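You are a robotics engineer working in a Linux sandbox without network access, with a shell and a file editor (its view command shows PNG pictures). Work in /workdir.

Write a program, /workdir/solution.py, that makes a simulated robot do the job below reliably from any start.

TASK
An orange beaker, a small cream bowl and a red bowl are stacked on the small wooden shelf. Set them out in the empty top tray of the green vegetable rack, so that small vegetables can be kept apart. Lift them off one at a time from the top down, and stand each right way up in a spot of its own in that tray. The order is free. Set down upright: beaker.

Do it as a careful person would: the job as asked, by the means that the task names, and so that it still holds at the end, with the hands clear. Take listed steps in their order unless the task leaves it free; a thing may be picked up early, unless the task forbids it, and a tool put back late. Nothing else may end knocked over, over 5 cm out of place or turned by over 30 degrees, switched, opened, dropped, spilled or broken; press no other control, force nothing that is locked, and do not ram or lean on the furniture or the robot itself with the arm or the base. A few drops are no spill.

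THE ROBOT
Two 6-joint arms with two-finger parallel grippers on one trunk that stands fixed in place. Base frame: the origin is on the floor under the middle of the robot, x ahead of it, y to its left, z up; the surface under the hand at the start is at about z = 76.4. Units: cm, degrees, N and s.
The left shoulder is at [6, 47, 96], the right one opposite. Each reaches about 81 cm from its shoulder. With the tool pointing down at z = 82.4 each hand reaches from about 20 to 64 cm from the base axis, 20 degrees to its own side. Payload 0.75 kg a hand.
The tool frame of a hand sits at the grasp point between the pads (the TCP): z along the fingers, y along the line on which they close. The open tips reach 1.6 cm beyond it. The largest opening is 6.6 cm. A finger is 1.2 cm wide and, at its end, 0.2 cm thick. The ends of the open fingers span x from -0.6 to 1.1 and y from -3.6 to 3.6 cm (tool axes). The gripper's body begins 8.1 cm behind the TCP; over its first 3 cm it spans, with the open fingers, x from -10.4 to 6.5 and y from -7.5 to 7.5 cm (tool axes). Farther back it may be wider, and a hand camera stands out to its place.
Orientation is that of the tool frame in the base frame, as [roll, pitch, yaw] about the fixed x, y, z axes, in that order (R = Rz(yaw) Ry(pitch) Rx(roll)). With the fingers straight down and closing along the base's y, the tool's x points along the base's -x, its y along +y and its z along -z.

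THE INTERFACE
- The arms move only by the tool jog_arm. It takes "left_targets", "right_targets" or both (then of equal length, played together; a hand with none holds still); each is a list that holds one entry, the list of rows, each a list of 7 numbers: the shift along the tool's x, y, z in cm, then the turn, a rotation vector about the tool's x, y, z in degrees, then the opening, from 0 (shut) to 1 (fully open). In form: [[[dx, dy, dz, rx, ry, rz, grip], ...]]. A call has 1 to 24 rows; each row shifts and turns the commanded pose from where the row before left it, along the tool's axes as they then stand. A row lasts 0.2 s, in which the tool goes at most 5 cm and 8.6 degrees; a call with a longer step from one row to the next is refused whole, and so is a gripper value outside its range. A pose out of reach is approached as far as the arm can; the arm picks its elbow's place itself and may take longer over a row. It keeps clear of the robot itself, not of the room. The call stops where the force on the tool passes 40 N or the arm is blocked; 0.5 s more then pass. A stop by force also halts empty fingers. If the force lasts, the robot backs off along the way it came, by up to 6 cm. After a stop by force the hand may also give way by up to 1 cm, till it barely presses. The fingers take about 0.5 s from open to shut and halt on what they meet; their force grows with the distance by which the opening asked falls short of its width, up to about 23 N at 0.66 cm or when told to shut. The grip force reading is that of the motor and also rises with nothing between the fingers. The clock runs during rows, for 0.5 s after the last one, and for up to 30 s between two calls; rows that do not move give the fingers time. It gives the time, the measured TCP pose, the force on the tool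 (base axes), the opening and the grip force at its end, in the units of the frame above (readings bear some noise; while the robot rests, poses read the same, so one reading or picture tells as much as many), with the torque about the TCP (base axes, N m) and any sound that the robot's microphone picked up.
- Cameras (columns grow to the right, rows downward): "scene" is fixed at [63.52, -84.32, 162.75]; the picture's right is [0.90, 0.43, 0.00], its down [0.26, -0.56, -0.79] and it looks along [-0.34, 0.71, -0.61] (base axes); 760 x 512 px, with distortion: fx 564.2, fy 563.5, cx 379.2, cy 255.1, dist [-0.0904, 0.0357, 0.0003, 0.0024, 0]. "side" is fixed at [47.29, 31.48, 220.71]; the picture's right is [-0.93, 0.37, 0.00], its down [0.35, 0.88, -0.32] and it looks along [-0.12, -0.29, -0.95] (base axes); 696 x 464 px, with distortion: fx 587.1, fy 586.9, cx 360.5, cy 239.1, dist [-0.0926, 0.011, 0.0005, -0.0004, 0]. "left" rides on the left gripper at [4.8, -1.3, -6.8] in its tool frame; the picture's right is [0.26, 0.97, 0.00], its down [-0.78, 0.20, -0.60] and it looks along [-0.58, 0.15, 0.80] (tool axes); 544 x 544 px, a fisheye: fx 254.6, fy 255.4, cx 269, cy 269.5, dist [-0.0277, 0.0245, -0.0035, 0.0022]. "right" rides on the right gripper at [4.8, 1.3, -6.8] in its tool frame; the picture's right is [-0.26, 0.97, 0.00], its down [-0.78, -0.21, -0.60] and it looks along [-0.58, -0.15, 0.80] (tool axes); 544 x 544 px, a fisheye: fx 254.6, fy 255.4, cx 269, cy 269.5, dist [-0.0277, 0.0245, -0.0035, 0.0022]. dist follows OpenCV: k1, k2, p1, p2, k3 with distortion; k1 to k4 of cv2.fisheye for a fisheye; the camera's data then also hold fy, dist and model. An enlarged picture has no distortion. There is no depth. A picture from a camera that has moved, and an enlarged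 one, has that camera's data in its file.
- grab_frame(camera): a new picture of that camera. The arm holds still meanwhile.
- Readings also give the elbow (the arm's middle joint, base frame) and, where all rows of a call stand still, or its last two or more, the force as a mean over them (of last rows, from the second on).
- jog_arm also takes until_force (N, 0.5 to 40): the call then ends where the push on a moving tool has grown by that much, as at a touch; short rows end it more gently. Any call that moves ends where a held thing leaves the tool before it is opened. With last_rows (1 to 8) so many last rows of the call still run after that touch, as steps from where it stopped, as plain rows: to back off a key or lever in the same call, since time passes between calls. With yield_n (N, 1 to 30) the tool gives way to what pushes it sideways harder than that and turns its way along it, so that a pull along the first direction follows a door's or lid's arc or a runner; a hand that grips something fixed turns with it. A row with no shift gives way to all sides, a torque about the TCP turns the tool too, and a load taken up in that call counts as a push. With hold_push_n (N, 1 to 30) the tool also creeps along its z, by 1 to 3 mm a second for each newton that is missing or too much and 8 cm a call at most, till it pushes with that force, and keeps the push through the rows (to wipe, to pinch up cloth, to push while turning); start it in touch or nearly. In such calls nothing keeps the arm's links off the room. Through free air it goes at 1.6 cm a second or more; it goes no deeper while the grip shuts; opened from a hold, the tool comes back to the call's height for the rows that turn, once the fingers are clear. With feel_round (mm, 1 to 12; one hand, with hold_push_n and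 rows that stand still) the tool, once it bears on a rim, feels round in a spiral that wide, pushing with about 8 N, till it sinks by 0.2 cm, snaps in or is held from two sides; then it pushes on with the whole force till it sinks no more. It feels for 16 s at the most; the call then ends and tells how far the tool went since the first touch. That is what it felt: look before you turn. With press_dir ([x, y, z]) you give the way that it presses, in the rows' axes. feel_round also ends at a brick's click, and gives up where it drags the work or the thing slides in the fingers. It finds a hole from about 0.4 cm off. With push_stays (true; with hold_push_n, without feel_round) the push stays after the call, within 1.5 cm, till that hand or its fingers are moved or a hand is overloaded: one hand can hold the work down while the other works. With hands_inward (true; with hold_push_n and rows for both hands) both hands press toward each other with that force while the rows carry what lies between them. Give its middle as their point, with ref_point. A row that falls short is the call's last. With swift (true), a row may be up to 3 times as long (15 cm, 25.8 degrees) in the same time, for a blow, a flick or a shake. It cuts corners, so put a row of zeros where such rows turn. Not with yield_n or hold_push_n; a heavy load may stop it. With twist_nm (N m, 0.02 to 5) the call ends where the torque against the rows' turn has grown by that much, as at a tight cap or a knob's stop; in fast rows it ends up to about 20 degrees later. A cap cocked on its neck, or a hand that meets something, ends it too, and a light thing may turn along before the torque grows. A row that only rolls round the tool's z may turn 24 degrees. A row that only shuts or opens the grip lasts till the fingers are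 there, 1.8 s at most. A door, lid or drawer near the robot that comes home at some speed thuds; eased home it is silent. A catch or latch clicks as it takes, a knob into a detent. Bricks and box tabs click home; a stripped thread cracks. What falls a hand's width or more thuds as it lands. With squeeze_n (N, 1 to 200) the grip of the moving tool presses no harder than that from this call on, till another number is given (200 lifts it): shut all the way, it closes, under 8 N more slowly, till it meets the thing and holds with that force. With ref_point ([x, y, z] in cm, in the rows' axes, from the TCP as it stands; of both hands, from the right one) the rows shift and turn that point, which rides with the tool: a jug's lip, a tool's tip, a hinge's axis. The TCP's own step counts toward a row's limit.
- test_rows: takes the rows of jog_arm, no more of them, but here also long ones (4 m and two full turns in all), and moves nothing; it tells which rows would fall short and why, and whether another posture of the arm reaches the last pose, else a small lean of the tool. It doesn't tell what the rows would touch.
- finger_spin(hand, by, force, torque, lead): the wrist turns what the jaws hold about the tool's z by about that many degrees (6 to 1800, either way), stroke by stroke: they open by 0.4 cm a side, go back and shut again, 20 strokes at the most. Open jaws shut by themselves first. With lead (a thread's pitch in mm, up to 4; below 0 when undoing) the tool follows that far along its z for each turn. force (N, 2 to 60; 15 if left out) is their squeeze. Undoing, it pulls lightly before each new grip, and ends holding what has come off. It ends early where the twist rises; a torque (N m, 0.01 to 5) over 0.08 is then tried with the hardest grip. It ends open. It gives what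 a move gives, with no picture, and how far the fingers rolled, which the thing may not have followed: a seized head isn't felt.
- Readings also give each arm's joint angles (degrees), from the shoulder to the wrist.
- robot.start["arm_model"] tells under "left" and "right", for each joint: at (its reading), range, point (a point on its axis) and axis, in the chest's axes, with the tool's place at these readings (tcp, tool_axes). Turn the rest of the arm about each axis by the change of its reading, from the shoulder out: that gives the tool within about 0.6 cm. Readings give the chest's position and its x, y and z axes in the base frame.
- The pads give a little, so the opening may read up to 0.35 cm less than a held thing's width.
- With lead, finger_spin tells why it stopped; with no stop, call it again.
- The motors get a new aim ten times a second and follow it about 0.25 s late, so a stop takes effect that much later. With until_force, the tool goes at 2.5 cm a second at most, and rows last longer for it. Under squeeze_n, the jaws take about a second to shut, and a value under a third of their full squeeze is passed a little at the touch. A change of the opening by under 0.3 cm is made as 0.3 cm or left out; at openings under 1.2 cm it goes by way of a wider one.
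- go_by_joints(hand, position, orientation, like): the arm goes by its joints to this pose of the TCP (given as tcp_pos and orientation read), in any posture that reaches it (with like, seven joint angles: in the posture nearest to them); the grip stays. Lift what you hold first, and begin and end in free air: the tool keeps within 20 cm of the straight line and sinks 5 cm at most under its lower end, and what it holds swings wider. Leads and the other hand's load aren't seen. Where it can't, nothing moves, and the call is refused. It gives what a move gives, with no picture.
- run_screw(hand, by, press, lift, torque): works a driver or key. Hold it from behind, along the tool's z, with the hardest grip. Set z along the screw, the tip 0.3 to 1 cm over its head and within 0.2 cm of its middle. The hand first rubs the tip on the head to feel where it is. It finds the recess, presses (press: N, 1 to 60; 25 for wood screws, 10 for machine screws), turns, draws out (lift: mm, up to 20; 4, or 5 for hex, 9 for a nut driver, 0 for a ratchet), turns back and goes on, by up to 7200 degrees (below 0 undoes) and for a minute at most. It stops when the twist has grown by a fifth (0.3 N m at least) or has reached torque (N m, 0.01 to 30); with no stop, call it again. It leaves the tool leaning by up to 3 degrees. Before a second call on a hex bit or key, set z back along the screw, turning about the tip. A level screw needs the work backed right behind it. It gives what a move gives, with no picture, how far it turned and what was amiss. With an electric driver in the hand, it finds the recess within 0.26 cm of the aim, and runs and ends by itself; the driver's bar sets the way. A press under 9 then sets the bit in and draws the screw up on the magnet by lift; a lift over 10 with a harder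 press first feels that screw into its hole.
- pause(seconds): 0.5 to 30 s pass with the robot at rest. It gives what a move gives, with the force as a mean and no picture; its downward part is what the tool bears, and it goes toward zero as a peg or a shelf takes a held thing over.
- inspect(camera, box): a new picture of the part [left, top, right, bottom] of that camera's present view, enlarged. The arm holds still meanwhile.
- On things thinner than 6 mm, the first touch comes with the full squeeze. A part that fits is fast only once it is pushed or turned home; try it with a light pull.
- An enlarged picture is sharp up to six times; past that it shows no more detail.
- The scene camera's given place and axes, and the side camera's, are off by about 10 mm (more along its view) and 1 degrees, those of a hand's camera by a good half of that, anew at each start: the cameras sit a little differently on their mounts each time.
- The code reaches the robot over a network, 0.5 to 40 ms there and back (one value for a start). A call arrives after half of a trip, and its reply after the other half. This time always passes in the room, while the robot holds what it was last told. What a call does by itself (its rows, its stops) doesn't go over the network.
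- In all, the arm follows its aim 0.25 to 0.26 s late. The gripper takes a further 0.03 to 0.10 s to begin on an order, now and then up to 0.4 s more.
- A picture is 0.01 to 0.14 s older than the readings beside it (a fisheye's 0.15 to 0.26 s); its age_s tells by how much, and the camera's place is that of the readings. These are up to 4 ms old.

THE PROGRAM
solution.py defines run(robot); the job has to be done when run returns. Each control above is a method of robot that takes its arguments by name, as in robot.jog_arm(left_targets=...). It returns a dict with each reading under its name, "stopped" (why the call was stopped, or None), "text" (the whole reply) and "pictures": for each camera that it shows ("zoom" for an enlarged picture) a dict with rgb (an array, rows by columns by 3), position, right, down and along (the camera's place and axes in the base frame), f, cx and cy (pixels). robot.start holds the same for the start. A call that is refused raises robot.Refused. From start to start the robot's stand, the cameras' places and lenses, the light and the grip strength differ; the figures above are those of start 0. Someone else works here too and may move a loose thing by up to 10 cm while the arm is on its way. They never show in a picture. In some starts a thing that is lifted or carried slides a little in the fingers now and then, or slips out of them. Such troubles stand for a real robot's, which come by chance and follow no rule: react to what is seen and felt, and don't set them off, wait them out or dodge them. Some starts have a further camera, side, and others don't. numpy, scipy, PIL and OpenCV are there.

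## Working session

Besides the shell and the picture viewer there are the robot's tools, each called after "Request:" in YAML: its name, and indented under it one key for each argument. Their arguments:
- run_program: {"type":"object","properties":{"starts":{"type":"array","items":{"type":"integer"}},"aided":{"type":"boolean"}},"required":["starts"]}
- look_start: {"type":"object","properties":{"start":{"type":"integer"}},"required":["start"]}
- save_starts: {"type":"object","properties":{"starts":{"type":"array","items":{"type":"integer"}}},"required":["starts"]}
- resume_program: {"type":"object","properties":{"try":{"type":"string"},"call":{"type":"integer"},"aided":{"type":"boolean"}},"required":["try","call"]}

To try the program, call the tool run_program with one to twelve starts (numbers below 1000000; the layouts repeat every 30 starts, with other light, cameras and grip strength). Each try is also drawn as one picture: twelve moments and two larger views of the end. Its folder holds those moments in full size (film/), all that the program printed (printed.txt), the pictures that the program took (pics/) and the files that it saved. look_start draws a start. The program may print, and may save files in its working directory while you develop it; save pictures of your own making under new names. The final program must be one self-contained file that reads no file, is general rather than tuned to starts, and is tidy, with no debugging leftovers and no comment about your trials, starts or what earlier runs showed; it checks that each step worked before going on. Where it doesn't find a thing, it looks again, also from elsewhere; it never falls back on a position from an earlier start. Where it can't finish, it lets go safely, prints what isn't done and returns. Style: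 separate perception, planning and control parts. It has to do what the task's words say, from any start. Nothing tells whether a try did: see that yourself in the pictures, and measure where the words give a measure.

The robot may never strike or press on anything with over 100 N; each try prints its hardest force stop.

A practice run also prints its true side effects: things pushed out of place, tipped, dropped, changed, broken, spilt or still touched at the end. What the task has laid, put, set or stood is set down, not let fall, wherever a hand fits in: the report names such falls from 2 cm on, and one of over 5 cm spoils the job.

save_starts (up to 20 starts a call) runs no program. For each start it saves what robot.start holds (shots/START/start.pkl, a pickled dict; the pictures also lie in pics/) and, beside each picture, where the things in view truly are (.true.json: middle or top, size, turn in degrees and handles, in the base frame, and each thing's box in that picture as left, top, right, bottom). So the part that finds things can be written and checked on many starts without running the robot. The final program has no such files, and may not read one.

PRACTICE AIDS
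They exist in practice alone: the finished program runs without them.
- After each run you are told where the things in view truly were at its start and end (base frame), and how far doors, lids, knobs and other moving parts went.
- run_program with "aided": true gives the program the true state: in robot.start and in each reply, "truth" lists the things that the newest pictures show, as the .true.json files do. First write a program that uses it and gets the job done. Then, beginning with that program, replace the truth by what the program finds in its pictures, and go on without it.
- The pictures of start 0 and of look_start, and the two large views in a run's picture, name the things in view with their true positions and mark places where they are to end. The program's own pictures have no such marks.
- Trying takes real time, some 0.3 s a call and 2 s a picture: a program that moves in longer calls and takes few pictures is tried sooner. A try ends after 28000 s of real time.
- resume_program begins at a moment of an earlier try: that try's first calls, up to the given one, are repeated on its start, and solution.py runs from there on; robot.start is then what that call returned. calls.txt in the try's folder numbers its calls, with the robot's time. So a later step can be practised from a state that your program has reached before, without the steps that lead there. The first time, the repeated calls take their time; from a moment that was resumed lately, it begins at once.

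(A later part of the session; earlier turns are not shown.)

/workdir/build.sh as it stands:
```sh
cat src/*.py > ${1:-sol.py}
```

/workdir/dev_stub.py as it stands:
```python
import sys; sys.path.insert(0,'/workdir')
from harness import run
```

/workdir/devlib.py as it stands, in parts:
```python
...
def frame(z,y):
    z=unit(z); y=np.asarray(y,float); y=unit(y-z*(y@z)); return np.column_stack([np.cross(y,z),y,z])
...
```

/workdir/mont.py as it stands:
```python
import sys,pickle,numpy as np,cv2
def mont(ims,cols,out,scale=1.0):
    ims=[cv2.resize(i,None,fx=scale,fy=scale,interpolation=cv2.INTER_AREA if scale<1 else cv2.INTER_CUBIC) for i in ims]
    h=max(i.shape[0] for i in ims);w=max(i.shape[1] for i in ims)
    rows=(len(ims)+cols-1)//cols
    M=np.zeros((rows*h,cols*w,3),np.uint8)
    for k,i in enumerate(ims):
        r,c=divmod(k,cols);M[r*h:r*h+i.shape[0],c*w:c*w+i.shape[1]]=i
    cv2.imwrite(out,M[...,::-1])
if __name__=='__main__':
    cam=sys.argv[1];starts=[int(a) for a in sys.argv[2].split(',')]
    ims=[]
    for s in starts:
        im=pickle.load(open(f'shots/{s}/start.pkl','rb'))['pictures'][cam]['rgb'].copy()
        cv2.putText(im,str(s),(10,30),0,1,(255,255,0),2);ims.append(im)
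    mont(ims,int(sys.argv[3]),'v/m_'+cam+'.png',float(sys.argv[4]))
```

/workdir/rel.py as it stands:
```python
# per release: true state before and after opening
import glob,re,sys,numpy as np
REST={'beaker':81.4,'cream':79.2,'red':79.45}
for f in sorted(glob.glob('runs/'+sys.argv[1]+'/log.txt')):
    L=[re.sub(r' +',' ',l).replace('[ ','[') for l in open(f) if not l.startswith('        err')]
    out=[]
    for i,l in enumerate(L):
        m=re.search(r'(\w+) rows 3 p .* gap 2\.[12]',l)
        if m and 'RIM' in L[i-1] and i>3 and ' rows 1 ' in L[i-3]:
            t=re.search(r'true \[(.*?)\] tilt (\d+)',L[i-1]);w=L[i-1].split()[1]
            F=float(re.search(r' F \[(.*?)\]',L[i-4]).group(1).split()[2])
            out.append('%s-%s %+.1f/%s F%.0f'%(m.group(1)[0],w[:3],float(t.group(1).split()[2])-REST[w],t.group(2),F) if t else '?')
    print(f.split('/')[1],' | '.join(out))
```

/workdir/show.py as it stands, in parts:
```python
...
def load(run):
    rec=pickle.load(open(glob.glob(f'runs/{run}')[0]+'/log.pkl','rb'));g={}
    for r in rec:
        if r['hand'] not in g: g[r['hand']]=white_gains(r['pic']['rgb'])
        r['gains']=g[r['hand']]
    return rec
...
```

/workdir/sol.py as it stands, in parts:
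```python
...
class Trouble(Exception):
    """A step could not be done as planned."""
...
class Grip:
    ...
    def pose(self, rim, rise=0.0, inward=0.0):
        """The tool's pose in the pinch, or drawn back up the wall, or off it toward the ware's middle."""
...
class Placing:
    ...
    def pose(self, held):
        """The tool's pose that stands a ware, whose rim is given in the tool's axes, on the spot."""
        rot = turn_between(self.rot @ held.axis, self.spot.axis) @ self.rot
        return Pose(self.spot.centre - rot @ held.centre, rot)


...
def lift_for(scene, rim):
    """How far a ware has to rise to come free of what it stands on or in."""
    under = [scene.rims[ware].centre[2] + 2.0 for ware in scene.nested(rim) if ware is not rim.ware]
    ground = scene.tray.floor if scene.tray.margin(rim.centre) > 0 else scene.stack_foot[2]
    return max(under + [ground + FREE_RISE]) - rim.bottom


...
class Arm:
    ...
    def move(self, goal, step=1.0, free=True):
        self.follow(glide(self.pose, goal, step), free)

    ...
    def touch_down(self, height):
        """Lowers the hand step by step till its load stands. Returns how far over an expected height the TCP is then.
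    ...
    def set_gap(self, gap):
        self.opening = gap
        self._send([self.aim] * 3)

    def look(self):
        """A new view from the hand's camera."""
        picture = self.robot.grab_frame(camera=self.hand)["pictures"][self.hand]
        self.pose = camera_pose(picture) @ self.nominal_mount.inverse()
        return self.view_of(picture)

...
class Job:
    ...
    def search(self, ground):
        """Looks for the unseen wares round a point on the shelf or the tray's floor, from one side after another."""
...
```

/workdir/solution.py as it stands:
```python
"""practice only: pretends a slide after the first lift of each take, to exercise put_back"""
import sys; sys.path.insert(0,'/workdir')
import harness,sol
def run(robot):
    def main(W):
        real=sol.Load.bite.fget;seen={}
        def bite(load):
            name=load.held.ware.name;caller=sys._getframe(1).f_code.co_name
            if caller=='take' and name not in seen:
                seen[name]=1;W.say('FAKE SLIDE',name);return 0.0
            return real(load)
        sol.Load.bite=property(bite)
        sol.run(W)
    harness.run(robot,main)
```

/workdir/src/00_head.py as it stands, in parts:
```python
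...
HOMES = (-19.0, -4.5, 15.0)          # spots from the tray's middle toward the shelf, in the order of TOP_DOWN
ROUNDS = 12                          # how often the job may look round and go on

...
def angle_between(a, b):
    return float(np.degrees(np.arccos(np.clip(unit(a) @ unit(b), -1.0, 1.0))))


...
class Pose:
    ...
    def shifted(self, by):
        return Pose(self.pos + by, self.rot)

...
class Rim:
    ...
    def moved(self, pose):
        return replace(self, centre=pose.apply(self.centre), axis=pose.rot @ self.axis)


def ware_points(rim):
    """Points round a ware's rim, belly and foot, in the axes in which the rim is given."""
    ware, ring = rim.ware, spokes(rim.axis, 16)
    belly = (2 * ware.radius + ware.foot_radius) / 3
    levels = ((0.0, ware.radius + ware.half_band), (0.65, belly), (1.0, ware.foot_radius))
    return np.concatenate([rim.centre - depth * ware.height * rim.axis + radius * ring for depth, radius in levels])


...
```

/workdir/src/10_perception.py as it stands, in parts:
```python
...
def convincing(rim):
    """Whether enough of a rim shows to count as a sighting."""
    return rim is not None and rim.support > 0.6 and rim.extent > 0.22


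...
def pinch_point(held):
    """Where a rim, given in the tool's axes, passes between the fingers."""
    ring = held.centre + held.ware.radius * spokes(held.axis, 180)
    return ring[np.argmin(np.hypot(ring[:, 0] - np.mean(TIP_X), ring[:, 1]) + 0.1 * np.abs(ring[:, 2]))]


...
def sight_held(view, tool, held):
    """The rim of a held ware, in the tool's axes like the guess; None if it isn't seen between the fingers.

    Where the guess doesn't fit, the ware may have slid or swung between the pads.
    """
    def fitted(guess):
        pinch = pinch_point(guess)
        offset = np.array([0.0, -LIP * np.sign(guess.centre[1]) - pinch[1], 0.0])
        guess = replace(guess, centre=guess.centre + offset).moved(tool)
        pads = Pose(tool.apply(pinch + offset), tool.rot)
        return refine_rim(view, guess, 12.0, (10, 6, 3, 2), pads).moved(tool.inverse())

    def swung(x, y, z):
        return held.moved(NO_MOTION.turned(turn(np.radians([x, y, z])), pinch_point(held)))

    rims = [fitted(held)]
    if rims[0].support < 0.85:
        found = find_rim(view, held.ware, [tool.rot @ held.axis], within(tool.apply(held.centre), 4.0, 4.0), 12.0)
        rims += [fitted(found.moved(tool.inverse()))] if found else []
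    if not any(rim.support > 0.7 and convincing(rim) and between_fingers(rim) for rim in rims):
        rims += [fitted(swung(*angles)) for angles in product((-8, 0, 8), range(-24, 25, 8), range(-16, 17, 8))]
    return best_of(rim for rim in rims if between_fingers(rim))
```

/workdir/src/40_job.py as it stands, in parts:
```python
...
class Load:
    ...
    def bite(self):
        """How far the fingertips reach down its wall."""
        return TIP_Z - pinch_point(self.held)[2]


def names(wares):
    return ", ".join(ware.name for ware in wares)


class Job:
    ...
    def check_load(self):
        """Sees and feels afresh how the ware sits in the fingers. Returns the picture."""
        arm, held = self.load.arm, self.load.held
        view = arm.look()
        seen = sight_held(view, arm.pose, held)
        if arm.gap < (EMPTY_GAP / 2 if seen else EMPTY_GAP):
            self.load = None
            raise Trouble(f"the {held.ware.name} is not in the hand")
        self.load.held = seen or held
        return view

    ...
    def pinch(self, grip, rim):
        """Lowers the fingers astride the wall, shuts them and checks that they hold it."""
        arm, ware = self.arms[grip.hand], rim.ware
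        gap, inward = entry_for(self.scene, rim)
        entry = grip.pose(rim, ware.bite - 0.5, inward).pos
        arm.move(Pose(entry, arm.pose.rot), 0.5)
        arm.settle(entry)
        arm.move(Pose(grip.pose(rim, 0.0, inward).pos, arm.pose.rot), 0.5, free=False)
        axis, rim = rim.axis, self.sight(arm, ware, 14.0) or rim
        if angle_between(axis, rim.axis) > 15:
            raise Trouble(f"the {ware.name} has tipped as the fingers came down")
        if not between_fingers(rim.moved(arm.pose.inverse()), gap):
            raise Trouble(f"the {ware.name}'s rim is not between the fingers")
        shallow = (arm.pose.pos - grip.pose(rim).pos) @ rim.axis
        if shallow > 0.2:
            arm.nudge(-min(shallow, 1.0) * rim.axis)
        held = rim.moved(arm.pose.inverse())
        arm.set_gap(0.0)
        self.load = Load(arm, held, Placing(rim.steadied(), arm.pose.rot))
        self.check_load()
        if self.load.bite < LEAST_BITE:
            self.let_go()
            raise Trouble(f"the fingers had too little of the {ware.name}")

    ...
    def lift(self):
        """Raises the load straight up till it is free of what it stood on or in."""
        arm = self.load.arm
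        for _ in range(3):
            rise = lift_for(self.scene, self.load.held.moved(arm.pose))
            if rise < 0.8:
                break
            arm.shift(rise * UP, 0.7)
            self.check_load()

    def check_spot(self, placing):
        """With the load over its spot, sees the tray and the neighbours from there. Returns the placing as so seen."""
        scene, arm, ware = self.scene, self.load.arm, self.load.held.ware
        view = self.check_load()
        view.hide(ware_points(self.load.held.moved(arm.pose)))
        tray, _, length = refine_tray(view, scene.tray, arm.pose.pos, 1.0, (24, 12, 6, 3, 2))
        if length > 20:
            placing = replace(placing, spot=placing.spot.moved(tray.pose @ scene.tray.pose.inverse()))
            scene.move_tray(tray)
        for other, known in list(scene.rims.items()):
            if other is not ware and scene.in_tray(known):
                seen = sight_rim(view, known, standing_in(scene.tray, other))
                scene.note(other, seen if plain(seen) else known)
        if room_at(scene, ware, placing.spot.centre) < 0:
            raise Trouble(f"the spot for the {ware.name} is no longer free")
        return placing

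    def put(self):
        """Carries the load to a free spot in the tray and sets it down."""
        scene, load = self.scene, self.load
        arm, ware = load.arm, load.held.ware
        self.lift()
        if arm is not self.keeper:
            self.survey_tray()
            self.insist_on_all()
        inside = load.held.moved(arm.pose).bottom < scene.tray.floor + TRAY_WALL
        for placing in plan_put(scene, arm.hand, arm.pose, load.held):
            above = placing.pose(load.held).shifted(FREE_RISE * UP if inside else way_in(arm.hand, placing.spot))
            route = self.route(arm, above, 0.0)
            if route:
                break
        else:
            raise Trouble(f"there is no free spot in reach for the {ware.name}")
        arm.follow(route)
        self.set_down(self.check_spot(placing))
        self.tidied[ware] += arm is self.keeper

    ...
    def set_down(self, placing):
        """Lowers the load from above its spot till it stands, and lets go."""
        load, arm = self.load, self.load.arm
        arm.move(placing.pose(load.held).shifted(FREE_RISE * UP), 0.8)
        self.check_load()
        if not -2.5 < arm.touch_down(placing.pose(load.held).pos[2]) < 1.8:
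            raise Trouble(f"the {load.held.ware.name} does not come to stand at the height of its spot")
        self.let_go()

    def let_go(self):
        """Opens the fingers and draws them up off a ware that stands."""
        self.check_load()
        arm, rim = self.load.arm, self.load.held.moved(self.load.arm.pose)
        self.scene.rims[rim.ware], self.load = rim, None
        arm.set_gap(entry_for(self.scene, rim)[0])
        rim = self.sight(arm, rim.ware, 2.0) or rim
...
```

View /workdir/v/a.png

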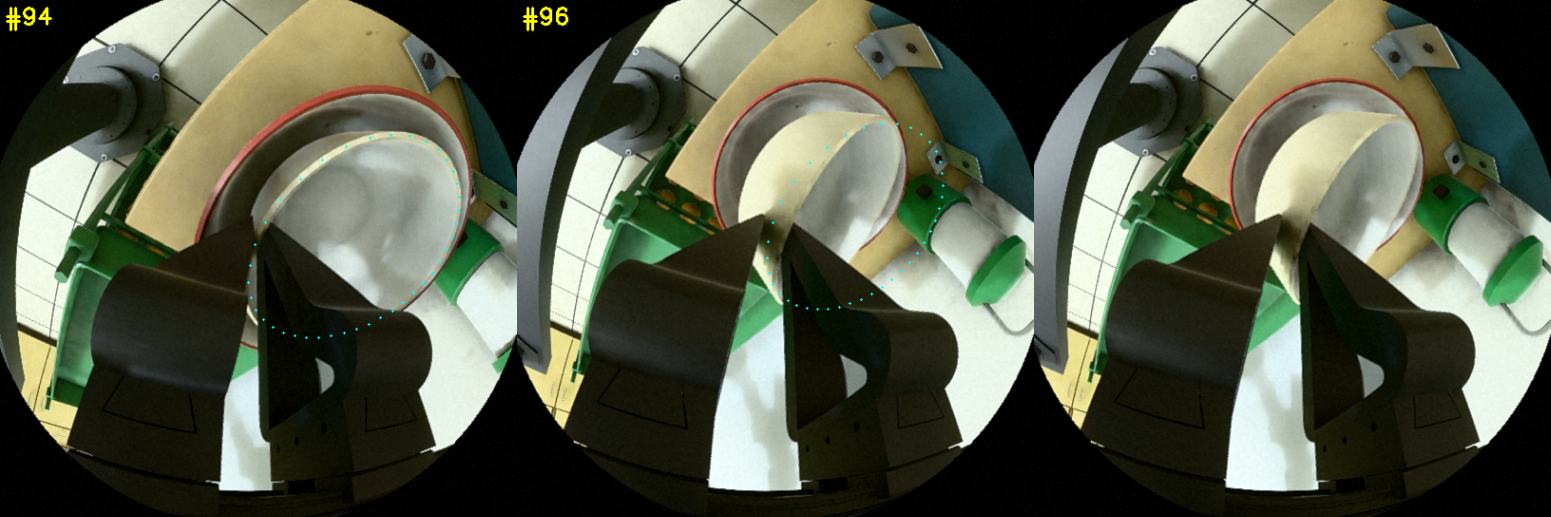

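```bash
cd /workdir && python3 - <<'E'
from show import *
for r in load('021_start46'):
    if r['n'] in (94,96,97,99):
        print(r['n'],r['gap'],[(t['centre'],t['tilt']) for t in r['truth'] if t['name']=='enamel bowl' and max(t['size'][:2])<13.4], r['pic'].get('age_s'))
E
grep -h "RIM" runs/01[5-9]*/log.txt runs/02[0168]*/log.txt runs/03*/log.txt | grep -E "tilt (1[5-9]|[2-9][0-9])$" | cut -c1-160 | head -20
```

```text
94 0.25 [([39.2, 23.2, 90.0], 0)] 0.226
96 0.28 [([39.5, 23.2, 96.2], 5)] 0.233
97 6.58 [([39.5, 23.2, 96.2], 5)] 0.224
99 0.22 [([40.0, -3.4, 85.7], 9)] 0.228
   RIM red bowl [38.51  3.85 92.61] tilt 12.3 sup 1.00 ext 0.44 pinch [0.32 0.23 0.55] [-0.05  0.13 -0.99] true [38.2  3.6 89.2] tilt 32
   RIM beaker [ 37.99  15.42 104.  ] tilt 38.2 sup 0.88 ext 0.38 pinch [ 0.38 -0.13 -1.06] [ 0.19  0.1  -0.98] true [ 38.3  18.6 100.2] tilt 40
   RIM cream bowl [37.98 12.3  93.76] tilt 27.0 sup 1.00 ext 1.00 pinch [ 4.66  0.26 18.56] [ 0.28  0.32 -0.91] true [36.9 13.  91. ] tilt 27
   RIM cream bowl [37.78 11.89 93.78] tilt 29.6 sup 1.00 ext 0.47 pinch [ 0.42 -0.05  8.32] [ 0.67 -0.21 -0.71] true [36.9 13.  91. ] tilt 27
   RIM cream bowl [38.07 11.83 93.7 ] tilt 30.2 sup 0.91 ext 0.51 pinch [ 0.22 -0.3   2.89] [ 0.63 -0.18 -0.76] true [36.9 13.  91. ] tilt 27
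   RIM cream bowl [38.27 11.77 93.03] tilt 30.4 sup 0.90 ext 0.53 pinch [0.4  0.63 1.08] [ 0.62 -0.08 -0.78] true [36.7 12.8 91.2] tilt 26
   RIM cream bowl [37.98 12.24 93.3 ] tilt 25.8 sup 0.93 ext 0.44 pinch [ 0.38  0.21 -0.05] [ 0.55 -0.1  -0.83] true [36.5 13.2 91.2] tilt 21
   RIM cream bowl [ 37.79  12.31 101.21] tilt 24.3 sup 1.00 ext 0.47 pinch [ 0.35  0.12 -0.65] [ 0.55 -0.17 -0.82] true [36.6 13.3 98.9] tilt 20
```

```bash
cd /workdir && python3 - <<'E'
def sub(f,a,b):
    s=open(f).read();assert s.count(a)==1,(f,a,s.count(a));open(f,'w').write(s.replace(a,b))
J='src/40_job.py'
sub('src/10_perception.py','rim.support > 0.7 and convincing(rim) and between','rim.support > 0.8 and convincing(rim) and between')
sub(J,'''        seen = sight_held(view, arm.pose, held)
        if arm.gap <''','''        seen = sight_held(view, arm.pose, held)
        if seen is None and arm.gap >= EMPTY_GAP:    # the picture may have caught it swinging
            arm.set_gap(0.0)
            view = arm.look()
            seen = sight_held(view, arm.pose, held)
        if arm.gap <''')
sub(J,'''        return TIP_Z - pinch_point(self.held)[2]
''','''        return TIP_Z - pinch_point(self.held)[2]

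    @property
    def rim(self):
        """Its rim in the base frame."""
        return self.held.moved(self.arm.pose)
''')
sub(J,'''        load, arm = self.load, self.load.arm
        arm.move(placing.pose(load.held).shifted(FREE_RISE * UP), 0.8)
        self.check_load()
        if not -2.5 < arm.touch_down(placing.pose(load.held).pos[2]) < 1.8:
            raise Trouble(f"the {load.held.ware.name} does not come to stand at the height of its spot")
        self.let_go()
''','''        load, arm = self.load, self.load.arm
        for _ in range(3):
            arm.move(placing.pose(load.held).shifted(FREE_RISE * UP), 0.8)
            self.check_load()
            if angle_between(load.rim.axis, placing.spot.axis) < 8:
                break
        if not -2.5 < arm.touch_down(placing.pose(load.held).pos[2]) < 1.8:
            raise Trouble(f"the {load.held.ware.name} does not come to stand at the height of its spot")
        self.check_load()
        if angle_between(load.rim.axis, placing.spot.axis) > 16:
            raise Trouble(f"the {load.held.ware.name} leans too far to be let go")
        self.let_go()
''')
sub(J,'''        self.check_load()
        arm, rim = self.load.arm, self.load.held.moved(self.load.arm.pose)
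''','''        arm, rim = self.load.arm, self.load.rim
''')
sub(J,'lift_for(self.scene, self.load.held.moved(arm.pose))','lift_for(self.scene, self.load.rim)')
sub(J,'ware_points(self.load.held.moved(arm.pose))','ware_points(self.load.rim)')
sub(J,'inside = load.held.moved(arm.pose).bottom','inside = load.rim.bottom')
E
sh build.sh; grep -n "held.moved(arm.pose)" src/40_job.py; sed -n '/def put(self)/,/def put_back/p' src/40_job.py
```

```text
    def put(self):
        """Carries the load to a free spot in the tray and sets it down."""
        scene, load = self.scene, self.load
        arm, ware = load.arm, load.held.ware
        self.lift()
        if arm is not self.keeper:
            self.survey_tray()
            self.insist_on_all()
        inside = load.rim.bottom < scene.tray.floor + TRAY_WALL
        for placing in plan_put(scene, arm.hand, arm.pose, load.held):
            above = placing.pose(load.held).shifted(FREE_RISE * UP if inside else way_in(arm.hand, placing.spot))
            route = self.route(arm, above, 0.0)
            if route:
                break
        else:
            raise Trouble(f"there is no free spot in reach for the {ware.name}")
        arm.follow(route)
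        self.set_down(self.check_spot(placing))
        self.tidied[ware] += arm is self.keeper

    def put_back(self):
```

```bash
cd /workdir && sed -i 's/^ROUNDS = 12 /ROUNDS = 16 /' src/00_head.py && sh build.sh && cp dev_stub.py solution.py && cat > ends.py <<'E'
E
```

```text
(no output)
```

Request:
run_program:
  starts: [76,77,78,79,80,81]
  aided: true

```text
start 76: the program ran to its end; ended at 222 s after 203 calls; force stops 0; side effects: none; picture: runs/032_start76/film.png
truly, at the start (base frame, cm): beaker middle [39.0, 23.0, 92.9], turned -90.0 degrees; top vegetable tray top [42.0, -21.0, 76.4], turned -90.0 degrees; enamel bowl middle [39.0, 23.0, 90.0], turned -90.0 degrees; enamel bowl middle [39.0, 23.0, 89.5], turned -90.0 degrees; kitchen light switch middle [57.8, 20.0, 130.0], turned to 50.0 degrees (shut 0.0, open 50.0); meter key enter middle [53.6, 32.5, 125.4], slid to -0.0 (shut 0.0, open 0.3); meter key nine middle [53.6, 32.5, 129.1], slid to -0.0 (shut 0.0, open 0.3); rechargeable lantern middle [42.0, 46.0, 111.8], turned -90.0 degrees; meter key zero middle [53.6, 36.0, 125.4], slid to -0.0 (shut 0.0, open 0.3); green lantern button middle [50.1, 30.5, 89.5], slid to -0.0 (shut 0.0, open 0.3); rechargeable lantern middle [54.5, 30.5, 96.4], turned -90.0 degrees; meter key six middle [53.6, 32.5, 132.8], slid to -0.0 (shut 0.0, open 0.3); meter key eight middle [53.6, 36.0, 129.1], slid to -0.0 (shut 0.0, open 0.3); meter key clear middle [53.6, 39.5, 125.4], slid to -0.0 (shut 0.0, open 0.3); meter key three middle [53.6, 32.5, 136.5], slid to -0.0 (shut 0.0, open 0.3); meter key five middle [53.6, 36.0, 132.8], slid to -0.0 (shut 0.0, open 0.3)
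truly, at the end (base frame, cm): beaker middle [44.0, -40.1, 81.4], turned -140.0 degrees; top vegetable tray top [42.0, -21.0, 76.4], turned -90.0 degrees; enamel bowl middle [42.0, -26.4, 79.2], turned -133.0 degrees; enamel bowl middle [42.9, -8.1, 79.4], turned -134.0 degrees; rechargeable lantern middle [42.0, 46.0, 111.8], turned -90.0 degrees; meter key enter middle [53.6, 32.5, 125.4], slid to -0.0 (shut 0.0, open 0.3); meter key zero middle [53.6, 36.0, 125.4], slid to -0.0 (shut 0.0, open 0.3); meter key nine middle [53.6, 32.5, 129.1], slid to -0.0 (shut 0.0, open 0.3); meter key clear middle [53.6, 39.5, 125.4], slid to -0.0 (shut 0.0, open 0.3); meter key eight middle [53.6, 36.0, 129.1], slid to -0.0 (shut 0.0, open 0.3); meter key six middle [53.6, 32.5, 132.8], slid to -0.0 (shut 0.0, open 0.3); meter key seven middle [53.6, 39.5, 129.1], slid to -0.0 (shut 0.0, open 0.3); meter key five middle [53.6, 36.0, 132.8], slid to -0.0 (shut 0.0, open 0.3); meter key four middle [53.6, 39.5, 132.8], slid to -0.0 (shut 0.0, open 0.3); meter key three middle [53.6, 32.5, 136.5], slid to -0.0 (shut 0.0, open 0.3); green lantern button middle [50.1, 30.5, 89.5], slid to -0.0 (shut 0.0, open 0.3)
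truly, parts that move: kitchen light switch turns from 0 (shut) to 50 (open) degrees: 50 at the start, 50 to 50 on the way, 50 at the end; meter key enter slides from 0 (shut) to 3 (open) mm: -0 at the start, -0 to -0 on the way, -0 at the end; meter key nine slides from 0 (shut) to 3 (open) mm: -0 at the start, -0 to -0 on the way, -0 at the end; meter key zero slides from 0 (shut) to 3 (open) mm: -0 at the start, -0 to -0 on the way, -0 at the end; green lantern button slides from 0 (shut) to 3 (open) mm: -0 at the start, -0 to -0 on the way, -0 at the end; meter key six slides from 0 (shut) to 3 (open) mm: -0 at the start, -0 to -0 on the way, -0 at the end; meter key eight slides from 0 (shut) to 3 (open) mm: -0 at the start, -0 to -0 on the way, -0 at the end; meter key clear slides from 0 (shut) to 3 (open) mm: -0 at the start, -0 to -0 on the way, -0 at the end
Done.

start 77: the program ran to its end; ended at 215 s after 194 calls; force stops 0; side effects: none; picture: runs/032_start77/film.png
truly, at the start (base frame, cm): beaker middle [39.0, 18.0, 92.9], turned -90.0 degrees; top vegetable tray top [42.0, -26.0, 76.4], turned -90.0 degrees; enamel bowl middle [39.0, 18.0, 90.0], turned -90.0 degrees; enamel bowl middle [39.0, 18.0, 89.5], turned -90.0 degrees; kitchen light switch middle [57.8, 15.0, 130.0], turned to 50.0 degrees (shut 0.0, open 50.0); meter key enter middle [53.6, 27.5, 125.4], slid to -0.0 (shut 0.0, open 0.3); meter key nine middle [53.6, 27.5, 129.1], slid to -0.0 (shut 0.0, open 0.3); orange lantern button middle [37.6, 41.0, 104.9], slid to -0.0 (shut 0.0, open 0.3); meter key zero middle [53.6, 31.0, 125.4], slid to -0.0 (shut 0.0, open 0.3); green lantern button middle [50.1, 25.5, 89.5], slid to -0.0 (shut 0.0, open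 0.3); rechargeable lantern middle [42.0, 41.0, 111.8], turned -90.0 degrees; rechargeable lantern middle [54.5, 25.5, 96.4], turned -90.0 degrees; meter key six middle [53.6, 27.5, 132.8], slid to -0.0 (shut 0.0, open 0.3); meter key eight middle [53.6, 31.0, 129.1], slid to -0.0 (shut 0.0, open 0.3); meter key clear middle [53.6, 34.5, 125.4], slid to -0.0 (shut 0.0, open 0.3); meter key three middle [53.6, 27.5, 136.5], slid to -0.0 (shut 0.0, open 0.3)
truly, at the end (base frame, cm): beaker middle [42.0, -45.9, 81.4], turned 177.0 degrees; top vegetable tray top [42.0, -26.0, 76.4], turned -90.0 degrees; enamel bowl middle [41.3, -30.4, 79.2], turned 176.0 degrees; enamel bowl middle [41.6, -11.7, 79.4], turned -131.0 degrees; orange lantern button middle [37.6, 41.0, 104.9], slid to -0.0 (shut 0.0, open 0.3); rechargeable lantern middle [42.0, 41.0, 111.8], turned -90.0 degrees; meter key enter middle [53.6, 27.5, 125.4], slid to -0.0 (shut 0.0, open 0.3); meter key zero middle [53.6, 31.0, 125.4], slid to -0.0 (shut 0.0, open 0.3); meter key clear middle [53.6, 34.5, 125.4], slid to -0.0 (shut 0.0, open 0.3); meter key nine middle [53.6, 27.5, 129.1], slid to -0.0 (shut 0.0, open 0.3); meter key eight middle [53.6, 31.0, 129.1], slid to -0.0 (shut 0.0, open 0.3); meter key seven middle [53.6, 34.5, 129.1], slid to -0.0 (shut 0.0, open 0.3); meter key six middle [53.6, 27.5, 132.8], slid to -0.0 (shut 0.0, open 0.3); battery charge switch middle [31.8, 56.0, 93.0], turned to -0.0 degrees (shut 0.0, open 50.0); meter key five middle [53.6, 31.0, 132.8], slid to -0.0 (shut 0.0, open 0.3); meter key four middle [53.6, 34.5, 132.8], slid to -0.0 (shut 0.0, open 0.3)
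truly, parts that move: kitchen light switch turns from 0 (shut) to 50 (open) degrees: 50 at the start, 50 to 50 on the way, 50 at the end; meter key enter slides from 0 (shut) to 3 (open) mm: -0 at the start, -0 to -0 on the way, -0 at the end; meter key nine slides from 0 (shut) to 3 (open) mm: -0 at the start, -0 to -0 on the way, -0 at the end; orange lantern button slides from 0 (shut) to 3 (open) mm: -0 at the start, -0 to -0 on the way, -0 at the end; meter key zero slides from 0 (shut) to 3 (open) mm: -0 at the start, -0 to -0 on the way, -0 at the end; green lantern button slides from 0 (shut) to 3 (open) mm: -0 at the start, -0 to -0 on the way, -0 at the end; meter key six slides from 0 (shut) to 3 (open) mm: -0 at the start, -0 to -0 on the way, -0 at the end; meter key eight slides from 0 (shut) to 3 (open) mm: -0 at the start, -0 to -0 on the way, -0 at the end
Done.

start 78: the program ran to its end; ended at 191 s after 163 calls; force stops 0; side effects: none; picture: runs/032_start78/film.png
truly, at the start (base frame, cm): beaker middle [39.0, 13.0, 92.9], turned -90.0 degrees; top vegetable tray top [42.0, -31.0, 76.4], turned -90.0 degrees; enamel bowl middle [39.0, 13.0, 90.0], turned -90.0 degrees; enamel bowl middle [39.0, 13.0, 89.5], turned -90.0 degrees; rechargeable lantern middle [42.0, 35.9, 111.8], turned -90.0 degrees; meter key enter middle [53.6, 22.5, 125.4], slid to -0.0 (shut 0.0, open 0.3); meter key nine middle [53.6, 22.5, 129.1], slid to -0.0 (shut 0.0, open 0.3); meter key zero middle [53.6, 26.0, 125.4], slid to -0.0 (shut 0.0, open 0.3); kitchen light switch middle [57.8, 10.0, 130.0], turned to 50.0 degrees (shut 0.0, open 50.0); green lantern button middle [50.1, 20.5, 89.5], slid to -0.0 (shut 0.0, open 0.3);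 meter key eight middle [53.6, 26.0, 129.1], slid to -0.0 (shut 0.0, open 0.3); rechargeable lantern middle [54.5, 20.5, 96.4], turned -90.0 degrees; meter key six middle [53.6, 22.5, 132.8], slid to -0.0 (shut 0.0, open 0.3); meter key clear middle [53.6, 29.5, 125.4], slid to -0.0 (shut 0.0, open 0.3); meter key five middle [53.6, 26.0, 132.8], slid to -0.0 (shut 0.0, open 0.3); meter key seven middle [53.6, 29.5, 129.1], slid to -0.0 (shut 0.0, open 0.3)
truly, at the end (base frame, cm): beaker middle [42.0, -50.9, 81.4], turned 156.0 degrees; top vegetable tray top [42.0, -31.0, 76.4], turned -90.0 degrees; enamel bowl middle [42.3, -35.9, 79.2], turned 135.0 degrees; enamel bowl middle [41.8, -16.2, 79.4], turned 179.0 degrees; orange lantern button middle [37.6, 35.9, 104.9], slid to -0.0 (shut 0.0, open 0.3); rechargeable lantern middle [42.0, 35.9, 111.8], turned -90.0 degrees; battery charge switch middle [31.8, 51.0, 93.0], turned to -0.0 degrees (shut 0.0, open 50.0); meter key zero middle [53.6, 26.0, 125.4], slid to -0.0 (shut 0.0, open 0.3); meter key clear middle [53.6, 29.5, 125.4], slid to -0.0 (shut 0.0, open 0.3); meter key enter middle [53.6, 22.5, 125.4], slid to -0.0 (shut 0.0, open 0.3); meter key eight middle [53.6, 26.0, 129.1], slid to -0.0 (shut 0.0, open 0.3); meter key seven middle [53.6, 29.5, 129.1], slid to -0.0 (shut 0.0, open 0.3); meter key nine middle [53.6, 22.5, 129.1], slid to -0.0 (shut 0.0, open 0.3); backup power switch middle [31.8, 57.0, 93.0], turned to -0.0 degrees (shut 0.0, open 50.0); meter key five middle [53.6, 26.0, 132.8], slid to -0.0 (shut 0.0, open 0.3); meter key four middle [53.6, 29.5, 132.8], slid to -0.0 (shut 0.0, open 0.3)
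truly, parts that move: meter key enter slides from 0 (shut) to 3 (open) mm: -0 at the start, -0 to -0 on the way, -0 at the end; meter key nine slides from 0 (shut) to 3 (open) mm: -0 at the start, -0 to -0 on the way, -0 at the end; meter key zero slides from 0 (shut) to 3 (open) mm: -0 at the start, -0 to -0 on the way, -0 at the end; kitchen light switch turns from 0 (shut) to 50 (open) degrees: 50 at the start, 50 to 50 on the way, 50 at the end; green lantern button slides from 0 (shut) to 3 (open) mm: -0 at the start, -0 to -0 on the way, -0 at the end; meter key eight slides from 0 (shut) to 3 (open) mm: -0 at the start, -0 to -0 on the way, -0 at the end; meter key six slides from 0 (shut) to 3 (open) mm: -0 at the start, -0 to -0 on the way, -0 at the end; meter key clear slides from 0 (shut) to 3 (open) mm: -0 at the start, -0 to -0 on the way, -0 at the end
Done.

start 79: the program ran to its end; ended at 235 s after 209 calls; force stops 0; side effects: none; picture: runs/032_start79/film.png
truly, at the start (base frame, cm): beaker middle [39.0, 23.0, 92.9], turned -90.0 degrees; top vegetable tray top [42.0, -21.0, 76.4], turned -90.0 degrees; enamel bowl middle [39.0, 23.0, 90.0], turned -90.0 degrees; enamel bowl middle [39.0, 23.0, 89.5], turned -90.0 degrees; kitchen light switch middle [57.8, 20.0, 130.0], turned to 50.0 degrees (shut 0.0, open 50.0); meter key enter middle [53.6, 32.5, 125.4], slid to -0.0 (shut 0.0, open 0.3); meter key nine middle [53.6, 32.5, 129.1], slid to -0.0 (shut 0.0, open 0.3); rechargeable lantern middle [42.0, 46.0, 111.8], turned -90.0 degrees; meter key zero middle [53.6, 36.0, 125.4], slid to -0.0 (shut 0.0, open 0.3); green lantern button middle [50.1, 30.5, 89.5], slid to -0.0 (shut 0.0, open 0.3); rechargeable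 lantern middle [54.5, 30.5, 96.4], turned -90.0 degrees; meter key six middle [53.6, 32.5, 132.8], slid to -0.0 (shut 0.0, open 0.3); meter key eight middle [53.6, 36.0, 129.1], slid to -0.0 (shut 0.0, open 0.3); meter key clear middle [53.6, 39.5, 125.4], slid to -0.0 (shut 0.0, open 0.3); meter key three middle [53.6, 32.5, 136.5], slid to -0.0 (shut 0.0, open 0.3); meter key five middle [53.6, 36.0, 132.8], slid to -0.0 (shut 0.0, open 0.3)
truly, at the end (base frame, cm): beaker middle [43.6, -40.1, 81.4], turned -110.0 degrees; top vegetable tray top [42.0, -21.0, 76.4], turned -90.0 degrees; enamel bowl middle [42.9, -27.1, 79.2], turned -136.0 degrees; enamel bowl middle [42.2, -8.6, 79.4], turned -133.0 degrees; rechargeable lantern middle [42.0, 46.0, 111.8], turned -90.0 degrees; meter key enter middle [53.6, 32.5, 125.4], slid to -0.0 (shut 0.0, open 0.3); meter key zero middle [53.6, 36.0, 125.4], slid to -0.0 (shut 0.0, open 0.3); meter key nine middle [53.6, 32.5, 129.1], slid to -0.0 (shut 0.0, open 0.3); meter key clear middle [53.6, 39.5, 125.4], slid to -0.0 (shut 0.0, open 0.3); meter key eight middle [53.6, 36.0, 129.1], slid to -0.0 (shut 0.0, open 0.3); meter key six middle [53.6, 32.5, 132.8], slid to -0.0 (shut 0.0, open 0.3); meter key seven middle [53.6, 39.5, 129.1], slid to -0.0 (shut 0.0, open 0.3); meter key five middle [53.6, 36.0, 132.8], slid to -0.0 (shut 0.0, open 0.3); meter key four middle [53.6, 39.5, 132.8], slid to -0.0 (shut 0.0, open 0.3); meter key three middle [53.6, 32.5, 136.5], slid to -0.0 (shut 0.0, open 0.3); green lantern button middle [50.1, 30.5, 89.5], slid to -0.0 (shut 0.0, open 0.3)
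truly, parts that move: kitchen light switch turns from 0 (shut) to 50 (open) degrees: 50 at the start, 50 to 50 on the way, 50 at the end; meter key enter slides from 0 (shut) to 3 (open) mm: -0 at the start, -0 to -0 on the way, -0 at the end; meter key nine slides from 0 (shut) to 3 (open) mm: -0 at the start, -0 to -0 on the way, -0 at the end; meter key zero slides from 0 (shut) to 3 (open) mm: -0 at the start, -0 to -0 on the way, -0 at the end; green lantern button slides from 0 (shut) to 3 (open) mm: -0 at the start, -0 to -0 on the way, -0 at the end; meter key six slides from 0 (shut) to 3 (open) mm: -0 at the start, -0 to -0 on the way, -0 at the end; meter key eight slides from 0 (shut) to 3 (open) mm: -0 at the start, -0 to -0 on the way, -0 at the end; meter key clear slides from 0 (shut) to 3 (open) mm: -0 at the start, -0 to -0 on the way, -0 at the end
Done.

start 80: the program ran to its end; ended at 231 s after 204 calls; force stops 0; side effects: none; picture: runs/032_start80/film.png
truly, at the start (base frame, cm): beaker middle [39.0, 18.0, 92.9], turned -90.0 degrees; top vegetable tray top [42.0, -26.0, 76.4], turned -90.0 degrees; enamel bowl middle [39.0, 18.0, 90.0], turned -90.0 degrees; enamel bowl middle [39.0, 18.0, 89.5], turned -90.0 degrees; meter key enter middle [53.6, 27.5, 125.4], slid to -0.0 (shut 0.0, open 0.3); kitchen light switch middle [57.8, 15.0, 130.0], turned to 50.0 degrees (shut 0.0, open 50.0); meter key nine middle [53.6, 27.5, 129.1], slid to -0.0 (shut 0.0, open 0.3); orange lantern button middle [37.6, 41.0, 104.9], slid to -0.0 (shut 0.0, open 0.3); meter key zero middle [53.6, 31.0, 125.4], slid to -0.0 (shut 0.0, open 0.3); rechargeable lantern middle [42.0, 41.0, 111.8], turned -90.0 degrees; green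 lantern button middle [50.1, 25.5, 89.5], slid to -0.0 (shut 0.0, open 0.3); rechargeable lantern middle [54.5, 25.5, 96.4], turned -90.0 degrees; meter key six middle [53.6, 27.5, 132.8], slid to -0.0 (shut 0.0, open 0.3); meter key eight middle [53.6, 31.0, 129.1], slid to -0.0 (shut 0.0, open 0.3); meter key clear middle [53.6, 34.5, 125.4], slid to -0.0 (shut 0.0, open 0.3); meter key five middle [53.6, 31.0, 132.8], slid to -0.0 (shut 0.0, open 0.3)
truly, at the end (base frame, cm): beaker middle [41.8, -45.4, 81.4], turned -143.0 degrees; top vegetable tray top [42.0, -26.0, 76.4], turned -90.0 degrees; enamel bowl middle [40.5, -30.6, 79.2], turned 166.0 degrees; enamel bowl middle [42.2, -13.6, 79.4], turned -173.0 degrees; orange lantern button middle [37.6, 41.0, 104.9], slid to -0.0 (shut 0.0, open 0.3); rechargeable lantern middle [42.0, 41.0, 111.8], turned -90.0 degrees; meter key enter middle [53.6, 27.5, 125.4], slid to -0.0 (shut 0.0, open 0.3); meter key zero middle [53.6, 31.0, 125.4], slid to -0.0 (shut 0.0, open 0.3); meter key clear middle [53.6, 34.5, 125.4], slid to -0.0 (shut 0.0, open 0.3); meter key nine middle [53.6, 27.5, 129.1], slid to -0.0 (shut 0.0, open 0.3); meter key eight middle [53.6, 31.0, 129.1], slid to -0.0 (shut 0.0, open 0.3); battery charge switch middle [31.8, 56.0, 93.0], turned to -0.0 degrees (shut 0.0, open 50.0); meter key seven middle [53.6, 34.5, 129.1], slid to -0.0 (shut 0.0, open 0.3); meter key six middle [53.6, 27.5, 132.8], slid to -0.0 (shut 0.0, open 0.3); meter key five middle [53.6, 31.0, 132.8], slid to -0.0 (shut 0.0, open 0.3); meter key four middle [53.6, 34.5, 132.8], slid to -0.0 (shut 0.0, open 0.3)
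truly, parts that move: meter key enter slides from 0 (shut) to 3 (open) mm: -0 at the start, -0 to -0 on the way, -0 at the end; kitchen light switch turns from 0 (shut) to 50 (open) degrees: 50 at the start, 50 to 50 on the way, 50 at the end; meter key nine slides from 0 (shut) to 3 (open) mm: -0 at the start, -0 to -0 on the way, -0 at the end; orange lantern button slides from 0 (shut) to 3 (open) mm: -0 at the start, -0 to -0 on the way, -0 at the end; meter key zero slides from 0 (shut) to 3 (open) mm: -0 at the start, -0 to -0 on the way, -0 at the end; green lantern button slides from 0 (shut) to 3 (open) mm: -0 at the start, -0 to -0 on the way, -0 at the end; meter key six slides from 0 (shut) to 3 (open) mm: -0 at the start, -0 to -0 on the way, -0 at the end; meter key eight slides from 0 (shut) to 3 (open) mm: -0 at the start, -0 to -0 on the way, -0 at the end
Done.

start 81: the program ran to its end; ended at 223 s after 198 calls; force stops 0; side effects: none; picture: runs/032_start81/film.png
truly, at the start (base frame, cm): beaker middle [39.0, 23.0, 92.9], turned -90.0 degrees; top vegetable tray top [42.0, -21.0, 76.4], turned -90.0 degrees; enamel bowl middle [39.0, 23.0, 90.0], turned -90.0 degrees; enamel bowl middle [39.0, 23.0, 89.5], turned -90.0 degrees; kitchen light switch middle [57.8, 20.0, 130.0], turned to 50.0 degrees (shut 0.0, open 50.0); meter key enter middle [53.6, 32.5, 125.4], slid to -0.0 (shut 0.0, open 0.3); meter key nine middle [53.6, 32.5, 129.1], slid to -0.0 (shut 0.0, open 0.3); orange lantern button middle [37.6, 46.0, 104.9], slid to -0.0 (shut 0.0, open 0.3); meter key zero middle [53.6, 36.0, 125.4], slid to -0.0 (shut 0.0, open 0.3); rechargeable lantern middle [42.0, 46.0, 111.8], turned -90.0 degrees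; green lantern button middle [50.1, 30.5, 89.5], slid to -0.0 (shut 0.0, open 0.3); rechargeable lantern middle [54.5, 30.5, 96.4], turned -90.0 degrees; meter key six middle [53.6, 32.5, 132.8], slid to -0.0 (shut 0.0, open 0.3); meter key eight middle [53.6, 36.0, 129.1], slid to -0.0 (shut 0.0, open 0.3); meter key clear middle [53.6, 39.5, 125.4], slid to -0.0 (shut 0.0, open 0.3); meter key three middle [53.6, 32.5, 136.5], slid to -0.0 (shut 0.0, open 0.3)
truly, at the end (base frame, cm): beaker middle [45.4, -39.2, 81.4], turned -134.0 degrees; top vegetable tray top [42.0, -21.0, 76.4], turned -90.0 degrees; enamel bowl middle [43.4, -23.9, 79.2], turned -130.0 degrees; enamel bowl middle [44.0, -6.8, 79.4], turned -135.0 degrees; orange lantern button middle [37.6, 46.0, 104.9], slid to -0.0 (shut 0.0, open 0.3); rechargeable lantern middle [42.0, 46.0, 111.8], turned -90.0 degrees; meter key enter middle [53.6, 32.5, 125.4], slid to -0.0 (shut 0.0, open 0.3); meter key zero middle [53.6, 36.0, 125.4], slid to -0.0 (shut 0.0, open 0.3); meter key nine middle [53.6, 32.5, 129.1], slid to -0.0 (shut 0.0, open 0.3); meter key clear middle [53.6, 39.5, 125.4], slid to -0.0 (shut 0.0, open 0.3); meter key eight middle [53.6, 36.0, 129.1], slid to -0.0 (shut 0.0, open 0.3); meter key six middle [53.6, 32.5, 132.8], slid to -0.0 (shut 0.0, open 0.3); meter key seven middle [53.6, 39.5, 129.1], slid to -0.0 (shut 0.0, open 0.3); meter key five middle [53.6, 36.0, 132.8], slid to -0.0 (shut 0.0, open 0.3); green lantern button middle [50.1, 30.5, 89.5], slid to -0.0 (shut 0.0, open 0.3); meter key three middle [53.6, 32.5, 136.5], slid to -0.0 (shut 0.0, open 0.3)
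truly, parts that move: kitchen light switch turns from 0 (shut) to 50 (open) degrees: 50 at the start, 50 to 50 on the way, 50 at the end; meter key enter slides from 0 (shut) to 3 (open) mm: -0 at the start, -0 to -0 on the way, -0 at the end; meter key nine slides from 0 (shut) to 3 (open) mm: -0 at the start, -0 to -0 on the way, -0 at the end; orange lantern button slides from 0 (shut) to 3 (open) mm: -0 at the start, -0 to -0 on the way, -0 at the end; meter key zero slides from 0 (shut) to 3 (open) mm: -0 at the start, -0 to -0 on the way, -0 at the end; green lantern button slides from 0 (shut) to 3 (open) mm: -0 at the start, -0 to -0 on the way, -0 at the end; meter key six slides from 0 (shut) to 3 (open) mm: -0 at the start, -0 to -0 on the way, -0 at the end; meter key eight slides from 0 (shut) to 3 (open) mm: -0 at the start, -0 to -0 on the way, -0 at the end
Done.
```

```bash
cd /workdir && cat src/12_tray.py; python3 rel.py '032_*'; python3 - <<'E'
import ast,re,collections
src=open('/workdir/sol.py').read();t=ast.parse(src)
names=collections.Counter(re.findall(r'[A-Za-z_]\w*',src))
for n in ast.walk(t):
    if isinstance(n,(ast.FunctionDef,ast.ClassDef)) and names[n.name]<2 and not n.name.startswith('__'): print('unused def',n.name)
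    if isinstance(n,ast.FunctionDef):
        st={x.id for x in ast.walk(n) if isinstance(x,ast.Name) and isinstance(x.ctx,ast.Store)}|{a.arg for a in n.args.args}
        ld={x.id for x in ast.walk(n) if isinstance(x,ast.Name) and isinstance(x.ctx,ast.Load)}
        u=st-ld-{'_','self'}
        if u: print('unused local',n.name,u)
for n in t.body:
    if isinstance(n,ast.Assign):
        for x in ast.walk(n):
            if isinstance(x,ast.Name) and isinstance(x.ctx,ast.Store) and names[x.id]<2: print('unused const',x.id)
print('long',[i+1 for i,l in enumerate(src.split('\n')) if len(l)>120], len(src.split('\n')))
print([l for l in src.split('\n') if re.search(r'truth|open\(|trial|debug|TODO|start \d|print\(',l)])
E
```

```text
# ---- The tray -----------------------------------------------------------------------------

def tray_outline(step=0.8, corner=3.0):
    """Points along the walls' top in the tray's axes, with the outward direction at each."""
    points, outward = [], []
    for along in (0, 1):
        for side in (-1, 1):
            for place in np.arange(corner - TRAY_HALF[along], TRAY_HALF[along] - corner, step):
                out = side * np.eye(3)[1 - along]
                points.append(place * np.eye(3)[along] + TRAY_HALF[1 - along] * out + TRAY_WALL * UP)
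                outward.append(out)
    return np.array(points), np.array(outward)


def propose_tray(views):
    """A rough pose of the tray, or None: the best match of its rectangle to the green that is seen from above."""
    xs, ys = np.meshgrid(np.arange(0.0, 90.0), np.arange(-100.0, 100.0), indexing="ij")
    plane = np.stack([xs, ys, np.full(xs.shape, WORK_HEIGHT + TRAY_WALL)], axis=-1)
    votes = np.zeros(xs.shape, np.float32)
    for view in views:
        pixels = view.project(plane)
        votes += view.shows(pixels) * (2 * greenness(view.colours(pixels)) - 1)
    offsets = np.stack(np.meshgrid(np.arange(-36, 37), np.arange(-36, 37), [0], indexing="ij"), axis=-1)[:, :, 0]
    best_score, best = 300.0, None
    for yaw in range(0, 180, 3):
        rot = turn(np.radians(yaw) * UP)
        margin = Tray(Pose(np.zeros(3), rot)).margin(offsets)
        template = np.where(margin > 0, 1.0, -1.0 * (margin > -4))
        scores = cv2.filter2D(votes, -1, template, borderType=cv2.BORDER_CONSTANT)
        index = np.unravel_index(scores.argmax(), scores.shape)
        if scores[index] > best_score:
            best_score, best = scores[index], Tray(Pose(plane[index] - TRAY_WALL * UP, rot))
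    return best


def refine_tray(view, guess, pivot, spread=3.0, reaches=(60, 40, 24, 12, 6, 3, 2)):
    """Fits the walls' outline. The picture's lean about a pivot is fitted too, since the tray is level.

    Returns the tray, the rotation that levels the view, and the length of outline that agrees.
    """
    points, outward = tray_outline()
    inside = np.sum((points - guess.pose.local(view.pose.pos)) * outward, axis=1) > 0.5
    points, outward = points[inside], outward[inside]
    spreads = np.r_[spread, spread, 0.6, np.radians([2 * spread, 3.0, 3.0])]

    def tray_pose(x):
        return guess.pose.turned(turn(x[3] * UP), pivot).shifted(x[:3])

    def predict(x, places=points):
        return view.project(tray_pose(x).apply(places), view.pose.turned(turn([x[4], x[5], 0.0]), pivot))

    def green_ends(pixels, normals):
        return sum(greenness(view.colours(pixels - step * normals)) - greenness(view.colours(pixels + step * normals))
                   for step in (1.0, 2.5)) / 2

    x = np.zeros(6)
    for reach in reaches:
        pixels = predict(x)
        normals = across(pixels, predict(x, points + 0.05 * np.cross(UP, outward)))
        normals *= np.sign(np.sum((predict(x, points + 0.05 * outward) - pixels) * normals, axis=1, keepdims=True))
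        found, strength = best_offsets(pixels, normals, reach, green_ends)
        in_sight = view.shows(found + 3 * normals) & view.shows(found - 3 * normals)
        x, errors = fit_edges(predict, x, spreads, found, normals,
                              0.2 * in_sight * ramp(strength, 0.3, 0.6), max(reach / 3, 1.0))
    agrees = in_sight & (np.abs(errors) < 2) & (strength > 0.4)
    return Tray(tray_pose(x)), turn([x[4], x[5], 0.0]), 0.8 * float(agrees.sum())
032_start76 l-bea +0.1/3 F10 | r-bea +0.2/6 F11 | l-cre +0.1/2 F8 | r-cre +0.0/1 F11 | l-red +0.1/2 F8
032_start77 l-bea +0.0/1 F9 | r-bea +0.0/1 F14 | l-cre +0.1/3 F5 | r-cre +0.0/1 F10 | l-red +0.2/3 F7
032_start78 l-bea +0.3/7 F11 | r-bea +0.1/1 F11 | r-cre +0.2/4 F14 | l-red +0.6/4 F4
032_start79 l-bea +0.2/4 F9 | r-bea +0.2/5 F12 | l-cre +0.1/3 F7 | r-cre +0.0/0 F10 | l-red +0.2/3 F9
032_start80 l-bea +0.0/0 F11 | r-bea +0.2/4 F11 | l-cre +0.0/1 F6 | r-cre +0.1/2 F7 | l-red +0.0/2 F8
032_start81 l-bea +0.1/1 F9 | r-bea +0.1/2 F9 | l-cre +0.1/1 F6 | r-cre +0.1/3 F11 | l-red +0.0/2 F9
long [] 1755
['def propose_rims(view, ware, pixels, outward, axis, plausible, rng, trials=60000):', '    i, j = rng.integers(len(points), size=(2, trials))', '            print(f"{type(error).__name__}: {error}")', '            print(f"Not done. Not seen standing upright and apart in the tray: {names(self.undone())}.")', '            print("Done.")']
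```

```bash
cd /workdir && sed -i 's/\btrials\b/draws/g' src/10_perception.py && sh build.sh && sh build.sh solution.py && cp solution.py final_v1.py && python3 -c "import solution; print(solution.run)" && md5sum solution.py
```

```text
<function run at 0x7f24c5e6d8a0>
245cb9c2acd825029ff5ce860d139ef5  solution.py
```

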